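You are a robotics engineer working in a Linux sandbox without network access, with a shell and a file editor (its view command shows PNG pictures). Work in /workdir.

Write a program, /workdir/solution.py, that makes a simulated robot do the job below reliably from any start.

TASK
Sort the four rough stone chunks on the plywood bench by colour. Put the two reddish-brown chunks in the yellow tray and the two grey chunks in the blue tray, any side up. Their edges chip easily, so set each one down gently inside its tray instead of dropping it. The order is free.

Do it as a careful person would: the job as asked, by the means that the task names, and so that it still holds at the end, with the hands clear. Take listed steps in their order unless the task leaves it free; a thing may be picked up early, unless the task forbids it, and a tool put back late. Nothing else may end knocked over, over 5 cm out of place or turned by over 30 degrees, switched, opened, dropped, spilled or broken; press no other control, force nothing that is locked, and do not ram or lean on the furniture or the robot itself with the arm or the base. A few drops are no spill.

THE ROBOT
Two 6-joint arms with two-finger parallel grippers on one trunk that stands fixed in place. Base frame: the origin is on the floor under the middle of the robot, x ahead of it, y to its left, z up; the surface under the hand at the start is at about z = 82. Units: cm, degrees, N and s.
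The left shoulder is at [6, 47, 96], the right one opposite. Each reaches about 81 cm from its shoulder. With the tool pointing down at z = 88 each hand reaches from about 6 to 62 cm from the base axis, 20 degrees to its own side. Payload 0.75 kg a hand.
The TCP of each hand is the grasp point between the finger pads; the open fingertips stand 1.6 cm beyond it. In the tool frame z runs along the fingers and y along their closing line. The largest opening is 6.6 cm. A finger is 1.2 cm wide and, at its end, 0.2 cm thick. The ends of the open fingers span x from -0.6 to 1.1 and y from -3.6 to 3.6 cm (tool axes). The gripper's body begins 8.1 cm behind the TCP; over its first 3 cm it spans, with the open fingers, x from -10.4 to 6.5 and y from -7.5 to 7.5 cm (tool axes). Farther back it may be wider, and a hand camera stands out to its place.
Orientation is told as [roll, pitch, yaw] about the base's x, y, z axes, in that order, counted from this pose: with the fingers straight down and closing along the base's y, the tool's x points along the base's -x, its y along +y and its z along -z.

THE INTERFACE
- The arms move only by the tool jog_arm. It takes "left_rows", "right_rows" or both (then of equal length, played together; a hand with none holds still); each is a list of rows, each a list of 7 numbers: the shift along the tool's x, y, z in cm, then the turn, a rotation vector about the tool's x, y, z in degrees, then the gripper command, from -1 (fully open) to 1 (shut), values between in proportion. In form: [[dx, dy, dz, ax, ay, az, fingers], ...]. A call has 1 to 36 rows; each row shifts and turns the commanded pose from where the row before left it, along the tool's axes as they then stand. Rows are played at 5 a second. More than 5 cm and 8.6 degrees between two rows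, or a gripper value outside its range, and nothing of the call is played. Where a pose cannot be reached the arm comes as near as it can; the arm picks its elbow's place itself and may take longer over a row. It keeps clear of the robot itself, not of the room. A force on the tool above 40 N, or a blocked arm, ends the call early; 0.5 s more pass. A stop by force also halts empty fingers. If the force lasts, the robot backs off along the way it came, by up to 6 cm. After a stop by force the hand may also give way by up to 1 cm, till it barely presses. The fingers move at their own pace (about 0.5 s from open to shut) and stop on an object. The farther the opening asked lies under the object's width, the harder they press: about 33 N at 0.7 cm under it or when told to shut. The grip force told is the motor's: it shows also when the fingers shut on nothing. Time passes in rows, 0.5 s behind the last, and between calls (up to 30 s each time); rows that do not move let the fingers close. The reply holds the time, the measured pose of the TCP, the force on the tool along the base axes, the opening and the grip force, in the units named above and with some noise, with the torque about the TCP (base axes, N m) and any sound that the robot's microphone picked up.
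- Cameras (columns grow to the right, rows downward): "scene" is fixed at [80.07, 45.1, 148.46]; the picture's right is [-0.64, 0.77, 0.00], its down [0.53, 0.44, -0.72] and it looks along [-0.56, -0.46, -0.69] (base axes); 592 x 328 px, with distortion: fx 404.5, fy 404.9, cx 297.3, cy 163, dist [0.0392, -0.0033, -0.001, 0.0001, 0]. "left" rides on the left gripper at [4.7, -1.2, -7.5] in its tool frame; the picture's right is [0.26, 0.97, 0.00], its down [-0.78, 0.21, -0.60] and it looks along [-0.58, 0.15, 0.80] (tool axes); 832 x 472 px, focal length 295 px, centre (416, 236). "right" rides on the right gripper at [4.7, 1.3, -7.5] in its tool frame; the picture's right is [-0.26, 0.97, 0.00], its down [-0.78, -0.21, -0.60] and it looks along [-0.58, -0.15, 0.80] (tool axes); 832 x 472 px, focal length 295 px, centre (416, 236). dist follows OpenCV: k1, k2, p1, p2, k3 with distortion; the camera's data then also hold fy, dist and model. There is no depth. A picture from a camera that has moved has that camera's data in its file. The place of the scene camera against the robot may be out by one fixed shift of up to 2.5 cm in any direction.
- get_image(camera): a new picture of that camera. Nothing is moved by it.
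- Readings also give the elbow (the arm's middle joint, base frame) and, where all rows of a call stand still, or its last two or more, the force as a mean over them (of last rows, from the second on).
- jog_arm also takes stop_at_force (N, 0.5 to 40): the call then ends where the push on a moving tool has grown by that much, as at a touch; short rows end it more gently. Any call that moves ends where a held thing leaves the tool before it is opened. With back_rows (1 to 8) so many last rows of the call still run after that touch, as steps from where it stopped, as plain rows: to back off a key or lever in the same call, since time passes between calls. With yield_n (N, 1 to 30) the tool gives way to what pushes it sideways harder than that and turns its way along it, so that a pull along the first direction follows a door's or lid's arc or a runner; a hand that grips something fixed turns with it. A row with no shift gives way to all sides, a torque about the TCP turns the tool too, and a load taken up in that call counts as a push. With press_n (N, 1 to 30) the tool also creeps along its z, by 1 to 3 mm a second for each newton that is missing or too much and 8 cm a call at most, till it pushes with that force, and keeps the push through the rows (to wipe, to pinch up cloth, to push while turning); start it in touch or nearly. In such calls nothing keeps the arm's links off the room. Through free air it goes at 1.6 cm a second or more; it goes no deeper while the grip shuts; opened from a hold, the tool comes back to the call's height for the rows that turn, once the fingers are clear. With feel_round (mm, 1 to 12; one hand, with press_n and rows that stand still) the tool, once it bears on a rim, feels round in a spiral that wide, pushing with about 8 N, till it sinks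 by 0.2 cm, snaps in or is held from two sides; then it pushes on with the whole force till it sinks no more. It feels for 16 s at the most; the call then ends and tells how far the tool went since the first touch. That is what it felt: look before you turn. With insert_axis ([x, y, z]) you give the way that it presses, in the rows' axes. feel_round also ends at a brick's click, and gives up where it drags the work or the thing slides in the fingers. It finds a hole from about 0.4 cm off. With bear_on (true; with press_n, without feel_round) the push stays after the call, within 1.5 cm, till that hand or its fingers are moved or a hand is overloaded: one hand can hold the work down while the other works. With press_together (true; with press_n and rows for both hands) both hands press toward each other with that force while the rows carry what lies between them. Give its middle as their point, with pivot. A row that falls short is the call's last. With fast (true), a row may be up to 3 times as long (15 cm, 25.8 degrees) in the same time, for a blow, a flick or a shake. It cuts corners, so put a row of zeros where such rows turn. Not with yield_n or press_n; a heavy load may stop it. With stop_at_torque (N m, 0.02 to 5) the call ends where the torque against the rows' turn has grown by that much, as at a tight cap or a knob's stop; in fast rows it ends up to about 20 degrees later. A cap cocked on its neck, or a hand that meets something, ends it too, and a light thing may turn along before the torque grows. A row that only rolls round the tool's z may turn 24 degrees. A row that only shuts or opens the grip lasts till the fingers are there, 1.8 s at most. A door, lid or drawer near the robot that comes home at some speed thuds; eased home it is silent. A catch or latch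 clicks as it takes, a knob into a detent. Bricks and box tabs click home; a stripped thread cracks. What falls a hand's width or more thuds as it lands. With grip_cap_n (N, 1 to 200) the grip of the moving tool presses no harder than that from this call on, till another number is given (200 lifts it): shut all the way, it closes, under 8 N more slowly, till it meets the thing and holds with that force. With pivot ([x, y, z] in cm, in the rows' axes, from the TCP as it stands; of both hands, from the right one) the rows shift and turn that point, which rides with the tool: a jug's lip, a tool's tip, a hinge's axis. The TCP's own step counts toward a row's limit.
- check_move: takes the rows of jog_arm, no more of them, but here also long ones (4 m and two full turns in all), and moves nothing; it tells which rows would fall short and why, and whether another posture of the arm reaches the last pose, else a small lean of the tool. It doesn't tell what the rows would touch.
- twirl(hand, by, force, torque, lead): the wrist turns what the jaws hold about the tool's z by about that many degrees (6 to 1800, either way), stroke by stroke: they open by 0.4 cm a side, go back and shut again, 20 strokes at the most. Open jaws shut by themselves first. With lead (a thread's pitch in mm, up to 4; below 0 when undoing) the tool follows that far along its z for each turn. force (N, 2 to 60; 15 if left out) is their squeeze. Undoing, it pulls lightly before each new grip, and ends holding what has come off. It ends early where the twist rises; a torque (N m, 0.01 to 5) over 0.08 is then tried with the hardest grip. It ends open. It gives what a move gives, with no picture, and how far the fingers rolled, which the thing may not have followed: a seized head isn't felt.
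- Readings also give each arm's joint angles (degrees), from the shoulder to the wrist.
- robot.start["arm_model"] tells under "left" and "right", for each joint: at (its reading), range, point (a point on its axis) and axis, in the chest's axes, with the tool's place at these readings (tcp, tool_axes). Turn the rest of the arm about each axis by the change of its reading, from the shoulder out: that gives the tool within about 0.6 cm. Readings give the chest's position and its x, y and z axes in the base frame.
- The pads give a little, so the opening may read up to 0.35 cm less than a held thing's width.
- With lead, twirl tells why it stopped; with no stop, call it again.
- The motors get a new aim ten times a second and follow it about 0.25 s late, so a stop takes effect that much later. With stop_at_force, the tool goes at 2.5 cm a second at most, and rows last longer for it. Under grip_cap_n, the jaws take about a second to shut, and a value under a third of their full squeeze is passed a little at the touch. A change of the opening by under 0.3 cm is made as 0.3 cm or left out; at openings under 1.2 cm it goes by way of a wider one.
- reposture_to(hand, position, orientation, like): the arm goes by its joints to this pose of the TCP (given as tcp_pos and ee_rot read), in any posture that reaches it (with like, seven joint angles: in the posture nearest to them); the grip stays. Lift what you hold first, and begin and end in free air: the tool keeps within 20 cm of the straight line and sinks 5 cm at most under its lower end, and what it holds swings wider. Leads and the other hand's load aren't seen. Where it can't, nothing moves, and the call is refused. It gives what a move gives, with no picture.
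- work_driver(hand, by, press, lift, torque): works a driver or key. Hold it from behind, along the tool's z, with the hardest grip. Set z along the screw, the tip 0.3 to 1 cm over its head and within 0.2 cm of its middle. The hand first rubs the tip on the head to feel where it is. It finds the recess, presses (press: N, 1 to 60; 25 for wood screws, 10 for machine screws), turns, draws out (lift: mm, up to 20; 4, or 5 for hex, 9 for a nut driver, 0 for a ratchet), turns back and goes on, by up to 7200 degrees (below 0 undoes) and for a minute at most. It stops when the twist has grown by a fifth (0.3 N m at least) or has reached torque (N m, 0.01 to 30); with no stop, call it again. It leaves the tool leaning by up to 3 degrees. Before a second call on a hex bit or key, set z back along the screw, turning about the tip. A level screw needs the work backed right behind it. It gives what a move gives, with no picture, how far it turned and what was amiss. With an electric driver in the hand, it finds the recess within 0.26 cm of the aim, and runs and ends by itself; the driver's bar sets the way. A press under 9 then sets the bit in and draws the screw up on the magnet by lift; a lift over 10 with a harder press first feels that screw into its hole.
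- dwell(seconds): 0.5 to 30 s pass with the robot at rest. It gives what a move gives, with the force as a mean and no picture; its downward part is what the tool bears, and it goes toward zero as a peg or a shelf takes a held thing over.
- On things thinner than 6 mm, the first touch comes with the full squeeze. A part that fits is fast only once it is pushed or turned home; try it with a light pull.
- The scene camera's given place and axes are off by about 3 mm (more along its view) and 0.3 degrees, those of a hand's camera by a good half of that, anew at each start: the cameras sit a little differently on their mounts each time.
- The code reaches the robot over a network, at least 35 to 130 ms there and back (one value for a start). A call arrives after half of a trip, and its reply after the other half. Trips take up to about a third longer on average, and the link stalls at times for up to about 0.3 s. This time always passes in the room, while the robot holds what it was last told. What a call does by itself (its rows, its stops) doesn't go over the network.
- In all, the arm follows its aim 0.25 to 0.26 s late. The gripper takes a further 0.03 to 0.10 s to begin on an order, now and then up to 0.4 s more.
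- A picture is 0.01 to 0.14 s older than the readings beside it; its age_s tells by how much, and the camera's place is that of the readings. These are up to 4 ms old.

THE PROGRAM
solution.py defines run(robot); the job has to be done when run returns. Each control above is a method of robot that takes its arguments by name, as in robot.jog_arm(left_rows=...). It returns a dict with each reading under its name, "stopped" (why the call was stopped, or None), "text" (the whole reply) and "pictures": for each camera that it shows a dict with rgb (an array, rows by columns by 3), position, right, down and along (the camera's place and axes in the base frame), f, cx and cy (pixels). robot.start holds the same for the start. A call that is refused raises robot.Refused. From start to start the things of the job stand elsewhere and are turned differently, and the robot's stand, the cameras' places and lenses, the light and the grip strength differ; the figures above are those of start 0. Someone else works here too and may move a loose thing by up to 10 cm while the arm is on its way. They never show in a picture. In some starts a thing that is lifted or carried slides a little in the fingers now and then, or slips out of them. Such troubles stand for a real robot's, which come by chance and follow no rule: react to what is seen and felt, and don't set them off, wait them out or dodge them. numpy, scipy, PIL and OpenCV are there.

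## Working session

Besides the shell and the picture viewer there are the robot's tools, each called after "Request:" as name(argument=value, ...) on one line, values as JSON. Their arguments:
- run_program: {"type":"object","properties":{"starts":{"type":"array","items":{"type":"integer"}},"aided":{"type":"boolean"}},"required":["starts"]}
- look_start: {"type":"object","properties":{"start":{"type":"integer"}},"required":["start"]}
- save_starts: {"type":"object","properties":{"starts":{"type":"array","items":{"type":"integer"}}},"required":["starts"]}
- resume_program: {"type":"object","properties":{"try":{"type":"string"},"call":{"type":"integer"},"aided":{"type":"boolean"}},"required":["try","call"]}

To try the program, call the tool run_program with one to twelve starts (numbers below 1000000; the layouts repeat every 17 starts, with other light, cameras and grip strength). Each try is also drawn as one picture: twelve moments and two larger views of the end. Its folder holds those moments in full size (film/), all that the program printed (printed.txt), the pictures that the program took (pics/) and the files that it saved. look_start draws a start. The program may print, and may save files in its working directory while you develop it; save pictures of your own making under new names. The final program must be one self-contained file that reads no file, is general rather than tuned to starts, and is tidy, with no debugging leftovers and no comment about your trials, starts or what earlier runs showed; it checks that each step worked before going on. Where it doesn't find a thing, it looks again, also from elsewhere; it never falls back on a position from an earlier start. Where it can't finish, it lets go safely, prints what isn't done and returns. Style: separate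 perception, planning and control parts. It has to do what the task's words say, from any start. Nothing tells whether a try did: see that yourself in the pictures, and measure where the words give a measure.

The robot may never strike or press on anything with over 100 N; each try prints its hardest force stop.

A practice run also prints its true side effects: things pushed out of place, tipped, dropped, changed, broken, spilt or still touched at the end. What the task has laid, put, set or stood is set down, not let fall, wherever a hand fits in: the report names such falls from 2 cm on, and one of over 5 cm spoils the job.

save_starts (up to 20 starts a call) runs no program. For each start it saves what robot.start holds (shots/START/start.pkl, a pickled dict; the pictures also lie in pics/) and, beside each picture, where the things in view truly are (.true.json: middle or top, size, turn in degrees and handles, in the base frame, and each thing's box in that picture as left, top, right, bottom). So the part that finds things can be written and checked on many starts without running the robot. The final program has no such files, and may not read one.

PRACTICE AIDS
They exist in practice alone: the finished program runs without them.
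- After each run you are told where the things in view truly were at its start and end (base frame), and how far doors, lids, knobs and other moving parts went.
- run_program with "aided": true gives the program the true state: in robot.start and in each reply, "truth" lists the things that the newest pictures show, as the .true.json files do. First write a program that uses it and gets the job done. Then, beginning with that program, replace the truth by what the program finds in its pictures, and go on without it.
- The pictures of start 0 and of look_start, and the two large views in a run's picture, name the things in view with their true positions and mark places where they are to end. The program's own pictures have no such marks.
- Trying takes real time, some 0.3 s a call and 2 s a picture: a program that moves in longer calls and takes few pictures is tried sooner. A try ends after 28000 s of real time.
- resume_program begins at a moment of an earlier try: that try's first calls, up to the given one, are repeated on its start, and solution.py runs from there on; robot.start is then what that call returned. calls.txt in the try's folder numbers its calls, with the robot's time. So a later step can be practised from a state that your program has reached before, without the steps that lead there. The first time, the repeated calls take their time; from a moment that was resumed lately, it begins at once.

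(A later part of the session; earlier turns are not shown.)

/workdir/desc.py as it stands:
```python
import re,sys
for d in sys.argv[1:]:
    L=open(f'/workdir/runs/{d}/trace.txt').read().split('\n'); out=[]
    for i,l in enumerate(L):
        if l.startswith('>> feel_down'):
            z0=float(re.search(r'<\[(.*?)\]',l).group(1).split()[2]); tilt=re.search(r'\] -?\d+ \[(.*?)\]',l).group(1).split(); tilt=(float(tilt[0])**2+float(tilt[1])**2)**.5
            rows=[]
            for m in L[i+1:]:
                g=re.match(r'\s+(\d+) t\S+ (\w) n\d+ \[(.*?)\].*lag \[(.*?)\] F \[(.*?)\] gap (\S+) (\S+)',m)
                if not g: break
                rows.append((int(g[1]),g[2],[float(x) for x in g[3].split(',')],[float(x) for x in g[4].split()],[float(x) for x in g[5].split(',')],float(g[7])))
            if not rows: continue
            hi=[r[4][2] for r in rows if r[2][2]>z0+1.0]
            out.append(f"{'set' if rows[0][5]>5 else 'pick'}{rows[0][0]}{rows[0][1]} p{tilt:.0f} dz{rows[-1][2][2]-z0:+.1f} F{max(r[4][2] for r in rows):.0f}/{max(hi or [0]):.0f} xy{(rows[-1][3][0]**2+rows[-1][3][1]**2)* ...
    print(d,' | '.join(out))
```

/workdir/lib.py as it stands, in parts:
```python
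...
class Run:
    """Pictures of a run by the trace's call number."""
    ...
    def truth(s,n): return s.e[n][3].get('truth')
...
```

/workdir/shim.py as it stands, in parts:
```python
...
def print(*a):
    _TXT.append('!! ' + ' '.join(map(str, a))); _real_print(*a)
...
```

Request:
run_program(starts=[45,38,43,51], aided=true)

```text
start 45: the program ran to its end; ended at 303 s after 289 calls; force stops 0; side effects: none; picture: runs/014_start45/film.png
truly, at the start (base frame, cm): rock sample middle [33.8, 3.9, 83.5], turned 2.0 degrees; parts tray middle [37.9, 18.3, 84.0], turned 65.0 degrees; rock sample middle [37.8, -2.8, 83.5], turned -159.0 degrees; parts tray middle [44.6, -27.3, 84.0], turned 91.0 degrees; rock sample middle [46.6, 3.8, 83.5], turned -140.0 degrees; rock sample middle [45.6, -6.7, 83.5], turned -76.0 degrees; battery cell middle [54.9, -22.0, 85.2], turned -70.0 degrees; circuit board middle [55.1, -10.0, 82.8], turned -89.0 degrees; blue servo horn middle [54.6, 26.5, 86.3], turned to -40.0 degrees (shut -80.0, open 80.0); circuit board middle [55.1, 0.0, 82.8], turned -90.0 degrees; circuit board middle [55.1, 10.0, 82.8], turned -92.0 degrees; servo middle [54.9, 28.0, 83.8], turned -86.0 degrees; red servo horn middle [55.2, 34.6, 86.3], turned to 50.0 degrees (shut -80.0, open 80.0); servo middle [54.9, 36.0, 83.8], turned -96.0 degrees; battery cell middle [54.9, -40.0, 85.2], turned -70.0 degrees; board programmer flash key middle [69.2, -12.5, 86.5], slid to -0.0 (shut 0.0, open 0.3)
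truly, at the end (base frame, cm): rock sample middle [36.6, 15.2, 83.9], turned 60.0 degrees; parts tray middle [38.0, 18.2, 84.0], turned 65.0 degrees; rock sample middle [44.7, -29.2, 83.9], turned -110.0 degrees; parts tray middle [44.6, -27.0, 84.0], turned 89.0 degrees; rock sample middle [39.1, 20.8, 83.9], turned 86.0 degrees; rock sample middle [44.6, -22.8, 83.9], turned 49.0 degrees; battery cell middle [54.9, -40.0, 85.2], turned -70.0 degrees; blue servo horn middle [54.6, 26.5, 86.3], turned to -40.0 degrees (shut -80.0, open 80.0); servo middle [54.9, 28.0, 83.8], turned -86.0 degrees; battery cell middle [54.9, -22.0, 85.2], turned -70.0 degrees; soldering station switch middle [53.8, -69.0, 86.0], turned to -0.0 degrees (shut 0.0, open 24.0); iron lead middle [39.7, -77.1, 82.7]
truly, parts that move: blue servo horn turns from -80 (shut) to 80 (open) degrees: -40 at the start, -40 to -40 on the way, -40 at the end; red servo horn turns from -80 (shut) to 80 (open) degrees: 50 at the start, 50 to 50 on the way, 50 at the end; board programmer flash key slides from 0 (shut) to 3 (open) mm: -0 at the start, -0 to -0 on the way, -0 at the end; soldering station switch turns from 0 (shut) to 24 (open) degrees: -0 at the start, -0 to -0 on the way, -0 at the end; cell tester test key slides from 0 (shut) to 3 (open) mm: -0 at the start, -0 to -0 on the way, -0 at the end; cell tester contact arm turns from 0 (shut) to 110 (open) degrees: 110 at the start, 110 to 110 on the way, 110 at the end; encoder test rig handwheel turns from 0 (shut) to 360 (open) degrees: 0 at the start, 0 to 0 on the way, 0 at the end; servo tester dial turns from 0 (shut) to 120 (open) degrees: 0 at the start, 0 to 0 on the way, 0 at the end
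the chunk is no longer where it was
INJECT tray belief off by [-8.45 -4.6 ]
INJECT tray belief off by [ 7.76 -0.08]
INJECT set-down forgotten
INJECT set-down forgotten
INJECT tray belief off by [5.05 6.16]
Done: 2 of 2 red chunks are known to lie in the yellow tray.
Done: 2 of 2 grey chunks are known to lie in the blue tray.

start 38: the program ran to its end; ended at 419 s after 413 calls; force stops 0; side effects: none; picture: runs/014_start38/film.png
truly, at the start (base frame, cm): rock sample middle [33.3, -1.6, 83.5], turned -101.0 degrees; parts tray middle [46.6, 25.9, 84.0], turned -82.0 degrees; rock sample middle [35.8, -9.4, 83.5], turned 58.0 degrees; parts tray middle [42.8, -24.4, 84.0], turned -121.0 degrees; rock sample middle [40.6, 13.2, 83.5], turned 148.0 degrees; rock sample middle [45.1, -9.8, 83.5], turned -151.0 degrees; circuit board middle [59.2, 8.3, 82.8], turned -92.0 degrees; blue servo horn middle [58.7, 24.8, 86.3], turned to -40.0 degrees (shut -80.0, open 80.0); battery cell middle [59.0, -23.7, 85.2], turned -70.0 degrees; circuit board middle [59.2, -11.7, 82.8], turned -89.0 degrees; circuit board middle [59.2, -1.7, 82.8], turned -90.0 degrees; servo middle [59.0, 26.3, 83.8], turned -86.0 degrees; servo middle [59.0, 34.3, 83.8], turned -96.0 degrees; servo tester dial middle [70.0, 19.0, 88.2], turned to 0.0 degrees (shut 0.0, open 120.0); board programmer flash key middle [69.2, -12.5, 86.5], slid to -0.0 (shut 0.0, open 0.3); board programmer safety lid middle [71.3, -0.2, 87.6], turned to -0.0 degrees (shut 0.0, open 100.0)
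truly, at the end (base frame, cm): rock sample middle [46.0, 29.6, 83.9], turned -105.0 degrees; parts tray middle [44.8, 25.7, 84.0], turned -87.0 degrees; rock sample middle [45.5, -20.0, 83.9], turned 177.0 degrees; parts tray middle [42.7, -24.0, 84.0], turned -123.0 degrees; rock sample middle [45.0, 23.3, 83.9], turned 76.0 degrees; rock sample middle [41.8, -25.9, 83.9], turned -118.0 degrees; battery cell middle [59.0, -41.7, 85.2], turned -70.0 degrees; red servo horn middle [59.3, 32.9, 86.3], turned to 50.0 degrees (shut -80.0, open 80.0); servo middle [59.0, 34.3, 83.8], turned -96.0 degrees; servo middle [59.0, 26.3, 83.8], turned -86.0 degrees; battery cell middle [59.0, -23.7, 85.2], turned -70.0 degrees; soldering station switch middle [53.8, -69.0, 86.0], turned to -0.0 degrees (shut 0.0, open 24.0); iron lead middle [39.7, -77.1, 82.7]
truly, parts that move: blue servo horn turns from -80 (shut) to 80 (open) degrees: -40 at the start, -40 to -40 on the way, -40 at the end; servo tester dial turns from 0 (shut) to 120 (open) degrees: 0 at the start, 0 to 0 on the way, 0 at the end; board programmer flash key slides from 0 (shut) to 3 (open) mm: -0 at the start, -0 to -0 on the way, -0 at the end; board programmer safety lid turns from 0 (shut) to 100 (open) degrees: -0 at the start, -0 to -0 on the way, -0 at the end; cell tester contact arm turns from 0 (shut) to 110 (open) degrees: 110 at the start, 110 to 110 on the way, 110 at the end; soldering station switch turns from 0 (shut) to 24 (open) degrees: -0 at the start, -0 to -0 on the way, -0 at the end; cell tester test key slides from 0 (shut) to 3 (open) mm: -0 at the start, -0 to -0 on the way, -0 at the end; encoder test rig handwheel turns from 0 (shut) to 360 (open) degrees: 0 at the start, 0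 to 0 on the way, 0 at the end
INJECT tray belief off by [-7.98  0.97]
the chunk slipped out of the fingers
INJECT tray belief off by [-5.42  7.39]
INJECT set-down forgotten
a finger came down on something
a finger came down on something
the chunk is no longer where it was
INJECT set-down forgotten
INJECT tray belief off by [-1.64 -7.8 ]
the chunk slipped out of the fingers
the chunk slipped out of the fingers
the chunk slipped out of the fingers
Done: 2 of 2 red chunks are known to lie in the yellow tray.
Done: 2 of 2 grey chunks are known to lie in the blue tray.

start 43: the program ran to its end; ended at 309 s after 292 calls; force stops 0; side effects: none; picture: runs/014_start43/film.png
truly, at the start (base frame, cm): rock sample middle [35.2, 8.6, 83.5], turned 22.0 degrees; parts tray middle [37.4, 33.4, 84.0], turned 69.0 degrees; rock sample middle [37.0, 0.8, 83.5], turned -56.0 degrees; parts tray middle [44.3, -18.3, 84.0], turned 80.0 degrees; rock sample middle [46.6, 12.4, 83.5], turned 14.0 degrees; rock sample middle [48.1, 2.3, 83.5], turned -85.0 degrees; battery cell middle [55.4, -17.0, 85.2], turned -70.0 degrees; circuit board middle [55.6, -5.0, 82.8], turned -89.0 degrees; blue servo horn middle [55.1, 31.5, 86.3], turned to -40.0 degrees (shut -80.0, open 80.0); circuit board middle [55.6, 5.0, 82.8], turned -90.0 degrees; circuit board middle [55.6, 15.0, 82.8], turned -92.0 degrees; servo middle [55.4, 33.0, 83.8], turned -86.0 degrees; red servo horn middle [55.7, 39.6, 86.3], turned to 50.0 degrees (shut -80.0, open 80.0); servo middle [55.4, 41.0, 83.8], turned -96.0 degrees
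truly, at the end (base frame, cm): rock sample middle [38.8, 36.5, 83.9], turned -118.0 degrees; parts tray middle [37.2, 33.4, 84.0], turned 70.0 degrees; rock sample middle [45.1, -13.9, 83.9], turned -109.0 degrees; parts tray middle [44.3, -18.2, 84.0], turned 80.0 degrees; rock sample middle [36.1, 30.6, 83.9], turned -118.0 degrees; rock sample middle [45.3, -19.3, 83.9], turned -56.0 degrees; red servo horn middle [55.7, 39.6, 86.3], turned to 50.0 degrees (shut -80.0, open 80.0); battery cell middle [55.4, -35.0, 85.2], turned -70.0 degrees; servo middle [55.4, 41.0, 83.8], turned -96.0 degrees; blue servo horn middle [55.1, 31.5, 86.3], turned to -40.0 degrees (shut -80.0, open 80.0); servo middle [55.4, 33.0, 83.8], turned -86.0 degrees; soldering station switch middle [53.8, -64.0, 86.0], turned to -0.0 degrees (shut 0.0, open 24.0); iron lead middle [39.7, -72.1, 82.7]; battery cell middle [55.4, -17.0, 85.2], turned -70.0 degrees; circuit board middle [55.6, 15.0, 82.8], turned -92.0 degrees; encoder test rig zero key middle [73.3, -51.0, 99.5], slid to -0.0 (shut 0.0, open 0.3)
truly, parts that move: blue servo horn turns from -80 (shut) to 80 (open) degrees: -40 at the start, -40 to -40 on the way, -40 at the end; red servo horn turns from -80 (shut) to 80 (open) degrees: 50 at the start, 50 to 50 on the way, 50 at the end; soldering station switch turns from 0 (shut) to 24 (open) degrees: -0 at the start, -0 to -0 on the way, -0 at the end; cell tester contact arm turns from 0 (shut) to 110 (open) degrees: 110 at the start, 110 to 110 on the way, 110 at the end; cell tester test key slides from 0 (shut) to 3 (open) mm: -0 at the start, -0 to -0 on the way, -0 at the end; board programmer flash key slides from 0 (shut) to 3 (open) mm: -0 at the start, -0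 to -0 on the way, -0 at the end; servo tester dial turns from 0 (shut) to 120 (open) degrees: 0 at the start, 0 to 0 on the way, 0 at the end; board programmer safety lid turns from 0 (shut) to 100 (open) degrees: -0 at the start, -0 to -0 on the way, -0 at the end
INJECT tray belief off by [-6.52 -6.62]
INJECT tray belief off by [-8.02 -3.89]
INJECT set-down forgotten
INJECT set-down forgotten
INJECT tray belief off by [ 3.83 -7.51]
Done: 2 of 2 red chunks are known to lie in the yellow tray.
Done: 2 of 2 grey chunks are known to lie in the blue tray.

start 51: the program ran to its end; ended at 300 s after 276 calls; force stops 0; side effects: none; picture: runs/014_start51/film.png
truly, at the start (base frame, cm): rock sample middle [33.5, 15.9, 83.5], turned 84.0 degrees; parts tray middle [35.7, 28.1, 84.0], turned -89.0 degrees; rock sample middle [35.6, 7.5, 83.5], turned -73.0 degrees; parts tray middle [45.8, -8.1, 84.0], turned -92.0 degrees; rock sample middle [48.8, 28.3, 83.5], turned -149.0 degrees; rock sample middle [47.2, 5.9, 83.5], turned 68.0 degrees; circuit board middle [55.9, 0.0, 82.8], turned -89.0 degrees; battery cell middle [55.7, -12.0, 85.2], turned -70.0 degrees; circuit board middle [55.9, 10.0, 82.8], turned -90.0 degrees; blue servo horn middle [55.4, 36.5, 86.3], turned to -40.0 degrees (shut -80.0, open 80.0); circuit board middle [55.9, 20.0, 82.8], turned -92.0 degrees; servo middle [55.7, 38.0, 83.8], turned -86.0 degrees; board programmer flash key middle [69.2, -2.5, 86.5], slid to -0.0 (shut 0.0, open 0.3); red servo horn middle [56.0, 44.6, 86.3], turned to 50.0 degrees (shut -80.0, open 80.0); battery cell middle [55.7, -30.0, 85.2], turned -70.0 degrees; servo middle [55.7, 46.0, 83.8], turned -96.0 degrees
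truly, at the end (base frame, cm): rock sample middle [36.0, 31.2, 83.9], turned 90.0 degrees; parts tray middle [35.8, 28.0, 84.0], turned -89.0 degrees; rock sample middle [46.2, -3.9, 83.9], turned -98.0 degrees; parts tray middle [45.9, -8.0, 84.0], turned -92.0 degrees; rock sample middle [36.1, 25.0, 83.9], turned 137.0 degrees; rock sample middle [45.8, -10.1, 83.9], turned 90.0 degrees; blue servo horn middle [55.4, 36.5, 86.3], turned to -40.0 degrees (shut -80.0, open 80.0); red servo horn middle [56.0, 44.6, 86.3], turned to 50.0 degrees (shut -80.0, open 80.0); servo middle [55.7, 38.0, 83.8], turned -86.0 degrees; servo middle [55.7, 46.0, 83.8], turned -96.0 degrees; battery cell middle [55.7, -30.0, 85.2], turned -70.0 degrees; iron lead middle [39.7, -67.1, 82.7]; soldering station switch middle [53.8, -59.0, 86.0], turned to -0.0 degrees (shut 0.0, open 24.0); circuit board middle [55.9, 20.0, 82.8], turned -92.0 degrees; soldering station middle [62.0, -64.0, 87.5], turned -90.0 degrees; encoder test rig zero key middle [73.3, -46.0, 99.5], slid to -0.0 (shut 0.0, open 0.3)
truly, parts that move: blue servo horn turns from -80 (shut) to 80 (open) degrees: -40 at the start, -40 to -40 on the way, -40 at the end; board programmer flash key slides from 0 (shut) to 3 (open) mm: -0 at the start, -0 to -0 on the way, -0 at the end; red servo horn turns from -80 (shut) to 80 (open) degrees: 50 at the start, 50 to 50 on the way, 50 at the end; soldering station switch turns from 0 (shut) to 24 (open) degrees: -0 at the start, -0 to -0 on the way, -0 at the end; cell tester contact arm turns from 0 (shut) to 110 (open) degrees: 110 at the start, 110 to 110 on the way, 110 at the end; cell tester test key slides from 0 (shut) to 3 (open) mm: -0 at the start, -0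 to -0 on the way, -0 at the end; board programmer firmware dial turns from 0 (shut) to 120 (open) degrees: 0 at the start, 0 to 0 on the way, 0 at the end; servo tester dial turns from 0 (shut) to 120 (open) degrees: 0 at the start, 0 to 0 on the way, 0 at the end
INJECT tray belief off by [ 9.11 -3.75]
INJECT tray belief off by [5.88 5.38]
the chunk slipped out of the fingers
the chunk slipped out of the fingers
INJECT tray belief off by [7.11 1.82]
Done: 2 of 2 red chunks are known to lie in the yellow tray.
Done: 2 of 2 grey chunks are known to lie in the blue tray.
```

```bash
cd /workdir && grep -B4 -A0 "slipped" runs/014_start38/trace.txt runs/014_start51/trace.txt | cut -d/ -f2- | sed -e 's/trace.txt//' -e 's/  */ /g' | cut -c1-260; echo; grep -n -E "^>> (move_chunk|inspect|put_|survey|scan)|!!|plan_grasp|plan_set" runs/014_start38/trace.txt | sed -e 's/  */ /g' | cut -c1-170; python desc.py 014_start38 014_start45 014_start43 014_start51
```

```text
014_start38/- 27 t33.3 r n2 [45.44, -9.15, 83.91] [-2.4, -2.7, 25.1] lag [0.18 0.19 0.71] F [-4.4, -4.8, 5.5] gap 4.15 22.9 
014_start38/-!! INJECT tray belief off by [-7.98 0.97]
014_start38/->> put_in_tray [., <grey [45.84 -9.94] w1 t0 s0.18 a17>, <grasp yaw 25 p 0.0 r 0 w 4.04 o 6.34>, 1.91]
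014_start38/- 28 t36.0 r n7 [45.15, -9.51, 91.41] [-3.5, 0.1, 25.0] lag [-0.11 -0.17 -2.09] F [4.8, 5.7, 1.6] gap 0.0 18.2 stopped in row 7 (right hand): the held thing left the tool; the commanded pose is now the measured one
014_start38/:!! the chunk slipped out of the fingers
--
014_start38/- 224 t223.9 l n2 [47.6, 22.15, 84.21] [0.5, -2.2, -42.5] lag [ 0.27 -0.1 0.47] F [-1.6, 2.0, 6.1] gap 3.89 23.1 
014_start38/-!! INJECT tray belief off by [-1.64 -7.8 ]
014_start38/->> put_in_tray [., <red [47. 22.87] w1 t1 s0.18 a16>, <grasp yaw -42 p 0.0 r 0 w 3.96 o 6.26>, 1.81]
014_start38/- 225 t226.0 l n6 [47.06, 22.42, 91.61] [-0.2, 0.7, -42.4] lag [-0.27 0.17 -1.89] F [8.5, -5.4, 2.8] gap 0.0 14.4 stopped in row 6 (left hand): the held thing left the tool; the commanded pose is now the measured one
014_start38/:!! the chunk slipped out of the fingers
--
014_start38/- chunks -> [<red [44.32 24.88] w0 t1 s0.10 a23>, <grey [64.93 22.51] w0 t0 s0.05 a17>] 
014_start38/- 248 t247.2 l n2 [44.34, 24.45, 84.11] [-2.8, -1.7, 12.3] lag [ 0.25 -0.19 0.74] F [1.7, -1.7, 7.8] gap 3.86 22.8 
014_start38/->> put_in_tray [., <red [44.32 25.05] w1 t1 s0.17 a16>, <grasp yaw 12 p 0.0 r 0 w 3.84 o 6.14>, 1.71]
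014_start38/- 249 t249.5 l n7 [43.9, 24.79, 92.37] [-1.1, -0.1, 12.0] lag [-0.19 0.15 -1.13] F [-3.1, 1.9, -3.2] gap 0.0 18.2 stopped in row 7 (left hand): the held thing left the tool; the commanded pose is now the measured one
014_start38/:!! the chunk slipped out of the fingers
--
014_start38/- chunks -> [<grey [44. 6.49] w1 t0 s0.16 a16>] 
014_start38/- 317 t319.2 r n2 [43.88, 5.88, 84.16] [-2.7, -25.5, 24.3] lag [-0. -0.2 -0.41] F [-7.2, -13.6, 2.0] gap 4.2 22.7 
014_start38/->> put_in_tray [., <grey [44.79 5.55] w1 t0 s0.17 a16>, <grasp yaw 24 p 24.0 r 0 w 4.13 o 6.43>, 2.16]
014_start38/- 318 t321.7 r n6 [43.9, 5.81, 90.67] [-2.0, -27.0, 24.3] lag [ 0.02 -0.27 -2.83] F [-14.2, -23.7, -4.9] gap 0.0 18.4 stopped in row 6 (right hand): the held thing left the tool; the commanded pose is now the measured one
014_start38/:!! the chunk slipped out of the fingers
--
014_start51/- 73 t79.4 l n2 [34.01, 16.37, 83.98] [1.2, 0.3, -89.4] lag [ 0.37 -0.05 0.61] F [-5.2, 6.4, 2.2] gap 4.14 24.3 
014_start51/-!! INJECT tray belief off by [5.88 5.38]
014_start51/->> put_in_tray [., <red [33.57 17.02] w1 t0 s0.18 a17>, <grasp yaw -89 p 0.0 r 0 w 3.87 o 6.17>, 1.98]
014_start51/- 74 t81.8 l n7 [33.6, 16.81, 90.4] [-0.3, 2.0, -89.3] lag [-0.04 0.39 -3.1 ] F [-2.3, 3.0, 0.1] gap 0.0 17.2 stopped in row 5 (left hand): the held thing left the tool; the commanded pose is now the measured one
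014_start51/:!! the chunk slipped out of the fingers
--
014_start51/- chunks -> [<grey [47.67 6.71] w0 t0 s0.13 a14>, <grey [35.75 7.55] w1 t0 s0.13 a13>] 
014_start51/- 140 t149.4 r n2 [35.92, 7.16, 83.57] [-2.6, -9.2, 96.7] lag [ 0.28 -0.29 -0.41] F [-0.9, -2.0, 5.4] gap 4.43 23.6 
014_start51/->> put_in_tray [., <grey [36.67 6.85] w1 t0 s0.18 a16>, <grasp yaw 96 p 12.0 r 0 w 4.05 o 6.35>, 1.57]
014_start51/- 141 t151.5 r n6 [35.75, 7.16, 90.37] [-5.0, -12.2, 97.0] lag [ 0.11 -0.29 -3.13] F [9.4, 17.4, 4.4] gap 0.0 18.3 stopped in row 6 (right hand): the held thing left the tool; the commanded pose is now the measured one
014_start51/:!! the chunk slipped out of the fingers

1:>> survey []
8:>> inspect_tray [grey]
13:>> inspect_tray [red]
19:>> move_chunk [<grey [47.36 -9.37] w1 t0 s0.13 a14>]
24: plan_grasp -> <grasp yaw 25 p 0.0 r 0 w 4.04 o 6.34> 
47:!! INJECT tray belief off by [-7.98 0.97]
48:>> put_in_tray [., <grey [45.84 -9.94] w1 t0 s0.18 a17>, <grasp yaw 25 p 0.0 r 0 w 4.04 o 6.34>, 1.91]
50:!! the chunk slipped out of the fingers
51:>> inspect_tray [grey]
60:>> move_chunk [<grey [38.23 -8.68] w1 t0 s0.12 a13>]
64: plan_grasp -> <grasp yaw -39 p 0.0 r 0 w 4.67 o 6.60> 
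87:!! INJECT tray belief off by [-5.42 7.39]
88:>> put_in_tray [., <grey [36.61 -9.51] w1 t0 s0.17 a16>, <grasp yaw -39 p 0.0 r 0 w 4.67 o 6.60>, 1.81]
99: plan_set_down -> [[ 44.34 -20.71], 62.70] 
103: plan_set_down -> [[ 44.61 -20.97], 59.56] 
124:!! INJECT set-down forgotten
125:>> inspect_tray [grey]
130:>> move_chunk [<grey [ 44.67 -20.19] w1 t1 s0.17 a18>]
136: plan_grasp -> <grasp yaw -19 p 0.0 r 0 w 4.38 o 6.60> 
153:!! a finger came down on something
154:>> move_chunk [<grey [45.15 -9.51] w1 t0 s0.18 a17>]
166: plan_grasp -> <grasp yaw -19 p 0.0 r 0 w 4.43 o 6.60> 
183:!! a finger came down on something
184:>> move_chunk [<red [42.17 13.2 ] w0 t0 s0.16 a17>]
190: plan_grasp -> <grasp yaw -69 p 0.0 r 0 w 4.56 o 6.60> 
212:>> put_in_tray [., <red [40.84 12.43] w1 t0 s0.17 a17>, <grasp yaw -69 p 0.0 r 0 w 4.56 o 6.60>, 1.87]
220: plan_set_down -> [[47.3 22.74], -78.91] 
224: plan_set_down -> [[46.84 22.71], -82.41] 
245:>> inspect_tray [red]
250:>> move_chunk [<red [33.73 -2.35] w1 t0 s0.19 a16>]
254: plan_grasp -> <grasp yaw -73 p 0.0 r 0 w 4.07 o 6.37> 
261:!! the chunk is no longer where it was
262:>> move_chunk [<red [37.02 -6.6 ] w1 t0 s0.18 a17>]
267: plan_grasp -> <grasp yaw -71 p 21.0 r 0 w 4.18 o 6.48> 
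293:>> put_in_tray [., <red [39.55 -9.37] w1 t0 s0.18 a17>, <grasp yaw -71 p 21.0 r 0 w 4.18 o 6.48>, 2.28]
301: plan_set_down -> [[46.36 29.38], -81.04] (0.6s)
305: plan_set_down -> [[46.3 29.4], -81.47] (0.6s)
325:!! INJECT set-down forgotten
326:>> inspect_tray [red]
331:>> move_chunk [<red [47.51 22.58] w1 t1 s0.18 a16>]
337: plan_grasp -> <grasp yaw -42 p 0.0 r 0 w 3.96 o 6.26> 
360:!! INJECT tray belief off by [-1.64 -7.8 ]
361:>> put_in_tray [., <red [47. 22.87] w1 t1 s0.18 a16>, <grasp yaw -42 p 0.0 r 0 w 3.96 o 6.26>, 1.81]
363:!! the chunk slipped out of the fingers
364:>> inspect_tray [red]
373:>> move_chunk [<red [44.07 24.59] w1 t1 s0.17 a18>]
379: plan_grasp -> <grasp yaw 12 p 0.0 r 0 w 3.84 o 6.14> 
402:>> put_in_tray [., <red [44.32 25.05] w1 t1 s0.17 a16>, <grasp yaw 12 p 0.0 r 0 w 3.84 o 6.14>, 1.71]
404:!! the chunk slipped out of the fingers
405:>> inspect_tray [red]
411:>> move_chunk [<red [43.07 24.91] w0 t1 s0.16 a18>]
417: plan_grasp -> <grasp yaw 24 p 0.0 r 0 w 4.40 o 6.60> 
439:>> put_in_tray [., <red [43.1 25.3] w1 t1 s0.16 a17>, <grasp yaw 24 p 0.0 r 0 w 4.40 o 6.60>, 1.93]
453: plan_set_down -> [[45.26 22.68], -84.43] 
457: plan_set_down -> [[44.87 22.7 ], -87.83] 
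479:>> inspect_tray [red]
484:>> move_chunk [<grey [43.23 5.04] w1 t0 s0.16 a17>]
489: plan_grasp -> <grasp yaw 24 p 24.0 r 0 w 4.13 o 6.43> 
510:>> put_in_tray [., <grey [44.79 5.55] w1 t0 s0.17 a16>, <grasp yaw 24 p 24.0 r 0 w 4.13 o 6.43>, 2.16]
512:!! the chunk slipped out of the fingers
513:>> inspect_tray [grey]
519:>> move_chunk [<grey [43.9 5.81] w1 t0 s0.17 a16>]
523: plan_grasp -> <grasp yaw 62 p 12.0 r 0 w 4.14 o 6.44> 
545:>> put_in_tray [., <grey [41.29 4.56] w1 t0 s0.17 a17>, <grasp yaw 62 p 12.0 r 0 w 4.14 o 6.44>, 2.07]
553: plan_set_down -> [[ 41.13 -26.48], 63.43] (0.5s)
557: plan_set_down -> [[ 41.36 -26.56], 62.77] (0.5s)
579:>> inspect_tray [grey]
584:>> move_chunk [<grey [ 44.33 -20.29] w1 t1 s0.16 a19>]
590: plan_grasp -> <grasp yaw 35 p 0.0 r 0 w 4.80 o 6.60> 
612:>> put_in_tray [., <grey [ 44.35 -20.6 ] w1 t1 s0.17 a18>, <grasp yaw 35 p 0.0 r 0 w 4.80 o 6.60>, 1.96]
620: plan_set_down -> [[ 44.73 -19.89], 59.90] (0.7s)
624: plan_set_down -> [[ 45.01 -20.09], 57.49] (0.7s)
646:>> inspect_tray [grey]
651:>> inspect_tray [red]
658:!! Done: 2 of 2 red chunks are known to lie in the yellow tray.
659:!! Done: 2 of 2 grey chunks are known to lie in the blue tray.
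014_start38 pick16r p4 dz+0.4 F6/6 xy0.3 | pick40r p4 dz+0.3 F7/7 xy0.4 | set61r p5 dz+0.4 F13/6 xy0.4 | pick86r p4 dz+3.3 F20/20 xy1.0 | pick102r p4 dz+3.4 F17/17 xy0.5 | pick117l p2 dz+0.3 F6/5 xy0.2 | set135l p3 dz+0.1 F12/6 xy0.3 | pick167l p23 dz+0.5 F9/1 xy0.4 | set189l p23 dz+0.2 F10/6 xy0.2 | pick213l p2 dz+0.4 F8/6 xy0.3 | pick237l p2 dz+0.2 F7/6 xy0.4 | pick259l p2 dz+0.4 F6/6 xy0.4 | set281l p3 dz-0.0 F10/5 xy0.4 | pick308r p26 dz+0.4 F4/4 xy0.3 | pick328r p13 dz+0.3 F5/5 xy0.2 | set346r p11 dz-0.1 F14/6 xy0.6 | pick372r p4 dz+0.4 F11/11 xy0.6 | set390r p5 dz-0.0 F12/6 xy0.6
014_start45 pick23r p1 dz+0.2 F7/7 xy0.2 | set43r p2 dz+0.1 F17/6 xy0.4 | pick69r p1 dz+0.2 F7/7 xy0.4 | set90r p1 dz+0.2 F14/7 xy0.5 | pick115r p1 dz+0.3 F9/8 xy0.4 | set134r p2 dz-0.0 F12/7 xy0.4 | pick161l p2 dz+0.4 F5/5 xy0.3 | set179l p3 dz+0.0 F14/5 xy0.4 | pick205l p3 dz+0.4 F6/6 xy0.4 | set225l p4 dz+0.0 F14/6 xy0.4 | pick251l p3 dz+0.4 F6/6 xy0.2 | set267l p3 dz+0.2 F17/5 xy0.4
014_start43 pick16r p2 dz+0.4 F6/6 xy0.3 | set36r p3 dz+0.1 F10/6 xy0.4 | pick62l p1 dz+0.4 F6/6 xy0.3 | set86l p2 dz-0.2 F21/7 xy0.4 | pick112l p1 dz+0.4 F8/8 xy0.4 | set130l p2 dz+0.0 F24/7 xy0.5 | pick156l p2 dz+0.4 F6/6 xy0.3 | set172l p2 dz-0.3 F25/6 xy0.4 | pick199l p1 dz+0.4 F7/7 xy0.3 | set224l p2 dz-0.0 F19/7 xy0.4 | pick251r p22 dz+0.4 F1/0 xy0.3 | set269r p20 dz-0.2 F11/6 xy0.3
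014_start51 pick15l p1 dz+0.4 F6/6 xy0.3 | set37l p1 dz-0.1 F17/6 xy0.5 | pick63l p1 dz+0.4 F7/6 xy0.4 | pick86l p1 dz+0.1 F6/6 xy0.3 | set103l p1 dz+0.1 F19/6 xy0.6 | pick130r p10 dz+0.3 F6/6 xy0.4 | pick151r p9 dz+0.3 F6/6 xy0.2 | set172r p10 dz+0.8 F10/6 xy0.3 | pick198l p1 dz+0.4 F6/6 xy0.2 | set211l p0 dz-0.0 F13/5 xy0.3 | pick235r p15 dz+0.4 F2/1 xy0.1 | set253r p13 dz-0.2 F10/6 xy0.3
```

```bash
cd /workdir && for d in $(cd runs; ls -d 009_* 010_* 011_* 013_* 014_*); do python - $d <<'E'
import re,sys
L=open(f'/workdir/runs/{sys.argv[1]}/trace.txt').read().split('\n')
g=[]
for i,l in enumerate(L):
    if l.startswith('>> put_'):
        p=[m for m in L[max(i-3,0):i] if ' gap ' in m]
        if p and ' n2 ' in p[-1]:
            a=re.search(r'gap (\S+) (\S+)',p[-1]); b=re.search(r'gap (\S+) (\S+)',L[i+1])
            if b: g.append(f"{a[2]}N {a[1]}>{b[1]}")
print(sys.argv[1],' | '.join(g))
E
done; python - <<'E'
from lib import *
r=Run('014_start38')
for n in sorted(r.file):
    if n<60: print(n,[(t['centre'],t['tilt']) for t in r.truth(n) if t['name']=='rock sample'])
print(r.e[28][3]['text'])
print(r.e[28][3].get('truth'))
E
```

```text
009_start1 21.2N 4.42>4.42 | 21.1N 3.77>3.77 | 20.5N 4.11>0.0 | 21.0N 4.15>4.15 | 21.0N 4.18>4.18
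010_start0 32.6N 4.99>4.96 | 33.1N 4.1>4.1 | 32.7N 4.61>4.61 | 33.7N 4.26>4.26 | 33.2N 4.19>4.19
010_start2 33.0N 4.78>4.78 | 33.2N 4.12>4.12 | 32.8N 4.16>4.09 | 32.6N 4.32>4.3
010_start5 32.7N 4.29>4.29 | 33.3N 5.24>5.24 | 33.0N 4.71>4.71 | 32.9N 4.12>4.12 | 33.1N 3.9>3.9 | 33.3N 3.91>3.91
010_start6 27.3N 4.26>0.0 | 27.1N 4.19>0.0 | 26.9N 4.32>4.32 | 26.9N 2.75>2.72 | 27.3N 4.16>4.16 | 27.0N 4.35>4.35
011_start10 27.8N 4.43>4.43 | 28.1N 4.21>4.21 | 28.0N 3.89>3.89 | 28.0N 4.19>4.19 | 27.7N 4.1>4.1
011_start12 29.3N 4.38>4.3 | 30.3N 4.3>4.3 | 29.7N 4.79>4.76 | 29.8N 4.79>4.79 | 29.7N 4.13>4.13
011_start16 32.8N 4.73>4.73 | 33.1N 4.11>4.11 | 32.7N 4.05>4.05 | 33.0N 4.18>4.18
011_start3 32.9N 4.36>4.36 | 33.0N 5.31>5.45 | 32.9N 4.25>4.25 | 33.1N 4.27>0.0 | 33.4N 4.19>4.19
011_start6 26.7N 3.9>3.87 | 27.2N 4.16>4.16 | 27.3N 4.35>4.35 | 27.3N 4.51>4.48 | 27.0N 4.19>4.19
011_start9 32.9N 4.35>4.35 | 32.9N 3.87>3.87 | 32.7N 5.09>5.09 | 32.7N 4.06>4.06
013_start21 29.0N 4.21>4.21 | 29.0N 4.35>4.35 | 28.7N 4.63>4.63 | 28.8N 4.12>4.12
013_start24 29.0N 4.95>4.95 | 29.0N 4.53>4.51 | 29.1N 3.89>3.89 | 29.1N 4.83>4.81
013_start25 24.1N 4.39>4.39 | 23.1N 4.33>4.33 | 23.9N 3.91>3.91 | 23.7N 4.13>4.13
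013_start28 30.1N 5.28>5.28 | 30.0N 5.01>5.01 | 30.0N 4.11>4.11 | 30.2N 4.32>4.32 | 29.8N 4.44>4.44 | 30.3N 4.32>4.32 | 29.7N 4.23>4.23 | 29.7N 5.28>5.28
013_start30 32.2N 5.15>5.15 | 33.0N 4.6>4.6 | 33.0N 3.9>3.9 | 33.3N 4.1>4.1
013_start31 28.0N 4.97>4.97 | 28.2N 5.04>5.04 | 27.6N 3.9>3.9 | 27.6N 4.11>4.11
013_start32 22.9N 5.05>5.05 | 23.0N 5.05>5.05 | 23.3N 3.91>3.91 | 23.2N 4.31>4.31
014_start38 22.9N 4.15>0.0 | 22.9N 4.85>4.85 | 22.9N 4.49>4.44 | 23.2N 4.13>4.13 | 23.1N 3.89>0.0 | 22.8N 3.86>0.0 | 23.1N 3.96>3.96 | 22.7N 4.2>0.0 | 23.1N 4.15>4.15 | 23.3N 5.04>5.04
014_start43 32.6N 4.34>4.34 | 31.9N 4.0>4.0 | 32.1N 3.91>3.91 | 31.8N 4.06>4.06 | 31.5N 3.91>3.91 | 31.8N 5.08>5.08
014_start45 32.0N 5.32>5.32 | 32.2N 5.05>5.05 | 31.9N 4.86>4.86 | 31.9N 4.1>4.1 | 31.5N 4.1>4.1 | 32.4N 4.18>4.18
014_start51 23.3N 4.93>4.93 | 24.3N 4.14>0.0 | 24.0N 4.1>4.1 | 23.6N 4.43>0.0 | 23.3N 4.39>4.39 | 24.2N 4.18>4.18 | 24.2N 4.21>4.21
3 [([33.3, -1.6, 83.5], 0), ([35.8, -9.4, 83.5], 0), ([40.6, 13.2, 83.5], 0), ([45.1, -9.8, 83.5], 0)]
5 [([33.3, -1.6, 83.5], 0), ([35.8, -9.4, 83.5], 0), ([40.6, 13.2, 83.5], 0), ([45.1, -9.8, 83.5], 0)]
8 [([33.3, -1.6, 83.5], 0), ([35.8, -9.4, 83.5], 0), ([40.6, 13.2, 83.5], 0), ([45.1, -9.8, 83.5], 0)]
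11 [([33.3, -1.6, 83.5], 0), ([35.8, -9.4, 83.5], 0), ([40.6, 13.2, 83.5], 0), ([45.1, -9.8, 83.5], 0)]
13 [([33.3, -1.6, 83.5], 0), ([35.8, -9.4, 83.5], 0), ([40.6, 13.2, 83.5], 0), ([45.1, -9.8, 83.5], 0)]
15 [([33.3, -1.6, 83.5], 0), ([35.8, -9.4, 83.5], 0), ([40.6, 13.2, 83.5], 0), ([45.1, -9.8, 83.5], 0)]
26 [([33.3, -1.6, 83.5], 0), ([35.8, -9.4, 83.5], 0), ([40.6, 13.2, 83.5], 0), ([45.1, -9.8, 83.5], 0)]
31 [([33.3, -1.6, 83.5], 0), ([35.8, -9.4, 83.5], 0), ([40.6, 13.2, 83.5], 0), ([44.3, 5.3, 83.5], 0)]
33 [([33.3, -1.6, 83.5], 0), ([35.8, -9.4, 83.5], 0), ([40.6, 13.2, 83.5], 0), ([44.3, 5.3, 83.5], 0)]
35 [([33.3, -1.6, 83.5], 0), ([35.8, -9.4, 83.5], 0), ([40.6, 13.2, 83.5], 0), ([44.3, 5.3, 83.5], 0)]
37 [([33.3, -1.6, 83.5], 0), ([35.8, -9.4, 83.5], 0), ([40.6, 13.2, 83.5], 0), ([44.3, 5.3, 83.5], 0)]
39 [([33.3, -1.6, 83.5], 0), ([35.8, -9.4, 83.5], 0), ([40.6, 13.2, 83.5], 0), ([44.3, 5.3, 83.5], 0)]
50 [([33.3, -1.6, 83.5], 0), ([35.8, -9.4, 83.5], 0), ([40.6, 13.2, 83.5], 0), ([44.3, 5.3, 83.5], 0)]
54 [([33.3, -1.6, 83.5], 0), ([35.5, -21.6, 95.7], 3), ([40.6, 13.2, 83.5], 0), ([44.3, 5.3, 83.5], 0)]
56 [([33.3, -1.6, 83.5], 0), ([40.7, -29.1, 95.9], 3), ([40.6, 13.2, 83.5], 0), ([44.3, 5.3, 83.5], 0)]
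58 [([33.3, -1.6, 83.5], 0), ([40.9, -28.8, 91.5], 3), ([40.6, 13.2, 83.5], 0), ([44.3, 5.3, 83.5], 0)]
time_s: 36.0
left_tcp_pos: [30.04, 42.41, 105.71]
left_ee_rot: [-0.7, 0.5, -0.3]
left_ft_force: [2.9, 0.1, 2.6]
left_torque: [-0.06, 0.09, -0.02]
left_finger_gap: 6.6
left_gripper_force: 0.2
left_joint angles: [10.2, -21.3, 0.0, 112.1, 0.8, 89.7, 9.9]
left_elbow: [0.71, 47.91, 126.1]
right_tcp_pos: [45.15, -9.51, 91.41]
right_ee_rot: [-3.5, 0.1, 25.0]
right_ft_force: [4.8, 5.7, 1.6]
right_torque: [-0.06, 0.08, -0.02]
right_finger_gap: 0.0
right_gripper_force: 18.2
right_joint angles: [45.0, 42.8, 0.0, 52.2, -3.2, 86.3, 20.2]
right_elbow: [23.5, -29.5, 113.99]
right joints allow a turn about the tool's z of: [150.0, -190.0]
chest position: [0.01, 0.0, 96.0]
chest axes: [[1.0, 0.0, 0.0], [0.0, 1.0, 0.0], [0.0, 0.0, 1.0]]
stopped in row 7 (right hand): the held thing left the tool; the commanded pose is now the measured one
[{'name': 'rock sample', 'centre': [33.3, -1.6, 83.5], 'size': [5.6, 4.3, 3.1], 'yaw': -101.0, 'tilt': 0, 'foot_top_z': [82.0, 85.1]}, {'name': 'parts tray', 'centre': [46.6, 25.9, 84.0], 'size': [15.0, 11.0, 4.0], 'yaw': -82.0, 'tilt': 0, 'foot_top_z': [82.0, 86.0]}, {'name': 'rock sample', 'centre': [35.8, -9.4, 83.5], 'size': [5.3, 4.6, 3.0], 'yaw': 58.0, 'tilt': 0, 'foot_top_z': [82.0, 85.0]}, {'name': 'parts tray', 'centre': [42.8, -24.4, 84.0], 'size': [15.0, 11.0, 4.0], 'yaw': -121.0, 'tilt': 0, 'foot_top_z': [82.0, 86.0]}, {'name': 'rock sample', 'centre': [40.6, 13.2, 83.5], 'size': [5.4, 4.2, 3.0], 'yaw': 148.0, 'tilt': 0, 'foot_top_z': [82.0, 85.0]}, {'name': 'rock sample', 'centre': [44.3, 5.3, 83.5], 'size': [5.4, 4.3, 3.0], 'yaw': -163.0, 'tilt': 0, 'foot_top_z': [82.0, 85.0]}, {'name': 'circuit board', 'centre': [59.2, -11.7, 82.8], 'size':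 [7.0, 5.0, 1.6], 'yaw': -89.0, 'tilt': 0, 'foot_top_z': [82.0, 83.6]}, {'name': 'circuit board', 'centre': [59.2, -1.7, 82.8], 'size': [7.0, 5.0, 1.6], 'yaw': -90.0, 'tilt': 0, 'foot_top_z': [82.0, 83.6]}, {'name': 'battery cell', 'centre': [59.0, -23.7, 85.2], 'size': [1.8, 1.8, 6.5], 'yaw': -70.0, 'tilt': 0, 'foot_top_z': [82.0, 88.5]}, {'name': 'board programmer flash key', 'centre': [69.2, -12.5, 86.5], 'moves': 'slides', 'axis': [0.0, 0.0, -1.0], 'now': -0.0, 'shut_open': [0.0, 0.3]}, {'name': 'circuit board', 'centre': [59.2, 8.3, 82.8], 'size': [7.0, 5.0, 1.6], 'yaw': -92.0, 'tilt': 0, 'foot_top_z': [82.0, 83.6]}, {'name': 'board programmer safety lid', 'centre': [71.3, -0.2, 87.6], 'handles': [[64.4, -0.2, 87.2]], 'moves': 'turns', 'axis': [0.0, 1.0, 0.0], 'pivot': [76.8, -0.2, 86.0], 'now': -0.0, 'shut_open': [0.0, 100.0]}, {'name': 'board programmer firmware dial', 'centre': [74.2, -10.6, 87.2], 'handles': [[74.2, -10.6, 87.5]], 'moves': 'turns', 'axis': [0.0, 0.0, -1.0], 'pivot': [74.2, -10.6, 86.0], 'now': 0.0, 'shut_open': [0.0, 120.0]}, {'name': 'cell tester contact arm', 'centre': [72.4, -25.0, 93.5], 'handles': [[73.4, -25.0, 95.9]], 'moves': 'turns', 'axis': [0.0, 1.0, 0.0], 'pivot': [71.2, -25.0, 89.9], 'now': 110.0, 'shut_open': [0.0, 110.0]}, {'name': 'cell tester test key', 'centre': [70.2, -33.0, 86.7], 'moves': 'slides', 'axis': [0.0, 0.0, -1.0], 'now': -0.0, 'shut_open': [0.0, 0.3]}, {'name': 'battery cell', 'centre': [59.0, -41.7, 85.2], 'size': [1.8, 1.8, 6.5], 'yaw': -70.0, 'tilt': 0, 'foot_top_z': [82.0, 88.5]}]
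```

```bash
cd /workdir && sed -n 24,30p runs/014_start38/calls.txt | cut -c1-200; cat > solution.py <<'E'
def run(robot):
    def rock(r):
        t = [t for t in r.get("truth", []) if t["name"] == "rock sample"]
        p = r["right_tcp_pos"]
        t = min(t, key=lambda t: (t["centre"][0]-p[0])**2 + (t["centre"][1]-p[1])**2)
        return t["centre"], t["tilt"], t["yaw"]
    robot.get_image(camera="right")
    for i in range(14):
        r = robot.jog_arm(right_rows=[[0, 0, -0.7, 0, 0, 0, 1]])
        g = robot.get_image(camera="right")
        print(r["time_s"], r["right_tcp_pos"], r["right_finger_gap"], r["right_gripper_force"], rock({**r, **g}), (r["stopped"] or "")[:70])
        if r["right_finger_gap"] < 1: break
E
```

```text
24 31.2 s jog_arm
25 32.0 s jog_arm
26 32.1 s get_image
27 33.3 s jog_arm
28 36.0 s jog_arm
29 37.2 s jog_arm
30 39.6 s jog_arm
```

Request:
resume_program(try="014_start38", call=27, aided=true)

```text
start 38: the program ran to its end; ended at 45 s after 29 calls; force stops 0; side effects: rock is still touched; picture: runs/015_start38/film.png
truly, at the start (base frame, cm): rock sample middle [33.3, -1.6, 83.5], turned -101.0 degrees; parts tray middle [46.6, 25.9, 84.0], turned -82.0 degrees; rock sample middle [35.8, -9.4, 83.5], turned 58.0 degrees; parts tray middle [42.8, -24.4, 84.0], turned -121.0 degrees; rock sample middle [40.6, 13.2, 83.5], turned 148.0 degrees; rock sample middle [45.1, -9.8, 83.5], turned -151.0 degrees; circuit board middle [59.2, 8.3, 82.8], turned -92.0 degrees; blue servo horn middle [58.7, 24.8, 86.3], turned to -40.0 degrees (shut -80.0, open 80.0); battery cell middle [59.0, -23.7, 85.2], turned -70.0 degrees; circuit board middle [59.2, -11.7, 82.8], turned -89.0 degrees; circuit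 board middle [59.2, -1.7, 82.8], turned -90.0 degrees; servo middle [59.0, 26.3, 83.8], turned -86.0 degrees; servo middle [59.0, 34.3, 83.8], turned -96.0 degrees; servo tester dial middle [70.0, 19.0, 88.2], turned to 0.0 degrees (shut 0.0, open 120.0); board programmer flash key middle [69.2, -12.5, 86.5], slid to -0.0 (shut 0.0, open 0.3); board programmer safety lid middle [71.3, -0.2, 87.6], turned to -0.0 degrees (shut 0.0, open 100.0)
truly, at the end (base frame, cm): rock sample middle [33.3, -1.6, 83.5], turned -101.0 degrees; parts tray middle [46.6, 25.9, 84.0], turned -82.0 degrees; rock sample middle [35.8, -9.4, 83.5], turned 58.0 degrees; parts tray middle [42.8, -24.4, 84.0], turned -121.0 degrees; rock sample middle [40.6, 13.2, 83.5], turned 148.0 degrees; rock sample middle [44.2, -9.8, 90.4], turned -150.0 degrees; circuit board middle [59.2, -11.7, 82.8], turned -89.0 degrees; circuit board middle [59.2, -1.7, 82.8], turned -90.0 degrees; battery cell middle [59.0, -23.7, 85.2], turned -70.0 degrees; circuit board middle [59.2, 8.3, 82.8], turned -92.0 degrees; board programmer flash key middle [69.2, -12.5, 86.5], slid to -0.0 (shut 0.0, open 0.3); board programmer safety lid middle [71.3, -0.2, 87.6], turned to -0.0 degrees (shut 0.0, open 100.0); board programmer firmware dial middle [74.2, -10.6, 87.2], turned to 0.0 degrees (shut 0.0, open 120.0); cell tester contact arm middle [72.4, -25.0, 93.5], turned to 110.0 degrees (shut 0.0, open 110.0); cell tester test key middle [70.2, -33.0, 86.7], slid to -0.0 (shut 0.0, open 0.3); battery cell middle [59.0, -41.7, 85.2], turned -70.0 degrees
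truly, parts that move: blue servo horn turns from -80 (shut) to 80 (open) degrees: -40 at the start, -40 to -40 on the way, -40 at the end; servo tester dial turns from 0 (shut) to 120 (open) degrees: 0 at the start, 0 to 0 on the way, 0 at the end; board programmer flash key slides from 0 (shut) to 3 (open) mm: -0 at the start, -0 to -0 on the way, -0 at the end; board programmer safety lid turns from 0 (shut) to 100 (open) degrees: -0 at the start, -0 to -0 on the way, -0 at the end; cell tester contact arm turns from 0 (shut) to 110 (open) degrees: 110 at the start, 110 to 110 on the way, 110 at the end; soldering station switch turns from 0 (shut) to 24 (open) degrees: -0 at the start, -0 to -0 on the way, -0 at the end; cell tester test key slides from 0 (shut) to 3 (open) mm: -0 at the start, -0 to -0 on the way, -0 at the end; encoder test rig handwheel turns from 0 (shut) to 360 (open) degrees: 0 at the start, 0 to 0 on the way, 0 at the end
34.1 [45.3, -9.27, 83.94] 4.15 23.5 ([45.0, -9.8, 83.5], 0, -151.0) 
35.0 [45.09, -9.49, 83.95] 4.15 23.1 ([44.7, -10.0, 83.5], 1, -151.0) 
35.8 [44.96, -9.62, 84.06] 4.15 23.2 ([44.6, -10.1, 83.7], 2, -150.0) 
36.7 [44.94, -9.66, 84.39] 4.15 23.0 ([44.6, -10.1, 84.0], 2, -150.0) 
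37.5 [44.83, -9.66, 84.64] 4.15 22.5 ([44.4, -10.2, 84.2], 2, -150.0) 
38.4 [44.74, -9.69, 85.03] 4.15 23.2 ([44.4, -10.2, 84.6], 3, -150.0) 
39.2 [44.75, -9.64, 85.75] 4.15 23.4 ([44.3, -10.1, 85.3], 3, -150.0) 
40.1 [44.69, -9.59, 86.49] 4.15 23.1 ([44.3, -10.1, 86.1], 3, -150.0) 
40.9 [44.67, -9.56, 87.15] 4.15 22.6 ([44.2, -10.1, 86.8], 3, -150.0) 
41.8 [44.64, -9.51, 87.91] 4.15 23.0 ([44.2, -10.0, 87.5], 2, -150.0) 
42.6 [44.65, -9.44, 88.57] 4.15 23.5 ([44.2, -10.0, 88.2], 2, -150.0) 
43.6 [44.59, -9.37, 89.26] 4.15 23.0 ([44.2, -9.9, 88.9], 2, -150.0) 
44.5 [44.62, -9.39, 90.03] 4.15 22.6 ([44.2, -9.9, 89.6], 2, -150.0) 
45.3 [44.58, -9.32, 90.74] 4.15 23.0 ([44.2, -9.8, 90.3], 2, -150.0)
```

```bash
cd /workdir && python - <<'E'
from lib import *
r=Run('014_start38'); rows=r.e[28][2]['right_rows']; print(np.array(rows), {k:v for k,v in r.e[28][2].items() if k!='right_rows'})
open('solution.py','w').write(f'''
ROWS={rows}
def run(robot):
    def rock(r):
        t = [t for t in r.get("truth", []) if t["name"] == "rock sample"]
        p = r["right_tcp_pos"]
        t = min(t, key=lambda t: (t["centre"][0]-p[0])**2 + (t["centre"][1]-p[1])**2)
        return t["centre"], t["tilt"], t["yaw"]
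    for rows in (ROWS[:2], ROWS[2:3], ROWS[3:4], ROWS[4:], ROWS[:2], ROWS[-1:]*5):
        r = robot.jog_arm(right_rows=rows)
        g = robot.get_image(camera="right")
        print(r["time_s"], r["right_tcp_pos"], r["right_finger_gap"], r["right_gripper_force"], rock({{**r, **g}}), (r["stopped"] or "")[:70])
        if r["right_finger_gap"] < 1: break
''')
E
```

```text
[[-0.07 -0.09 -1.71  0.    0.    0.    1.  ]
 [-0.07 -0.09 -1.71  0.    0.    0.    1.  ]
 [-0.07 -0.09 -1.71  0.    0.    0.    1.  ]
 [-0.07 -0.09 -1.71  0.    0.    0.    1.  ]
 [-0.07 -0.09 -1.71  0.    0.    0.    1.  ]
 [-0.07 -0.09 -1.71  0.    0.    0.    1.  ]
 [ 0.    0.    0.    0.    0.    0.    1.  ]] {}
```

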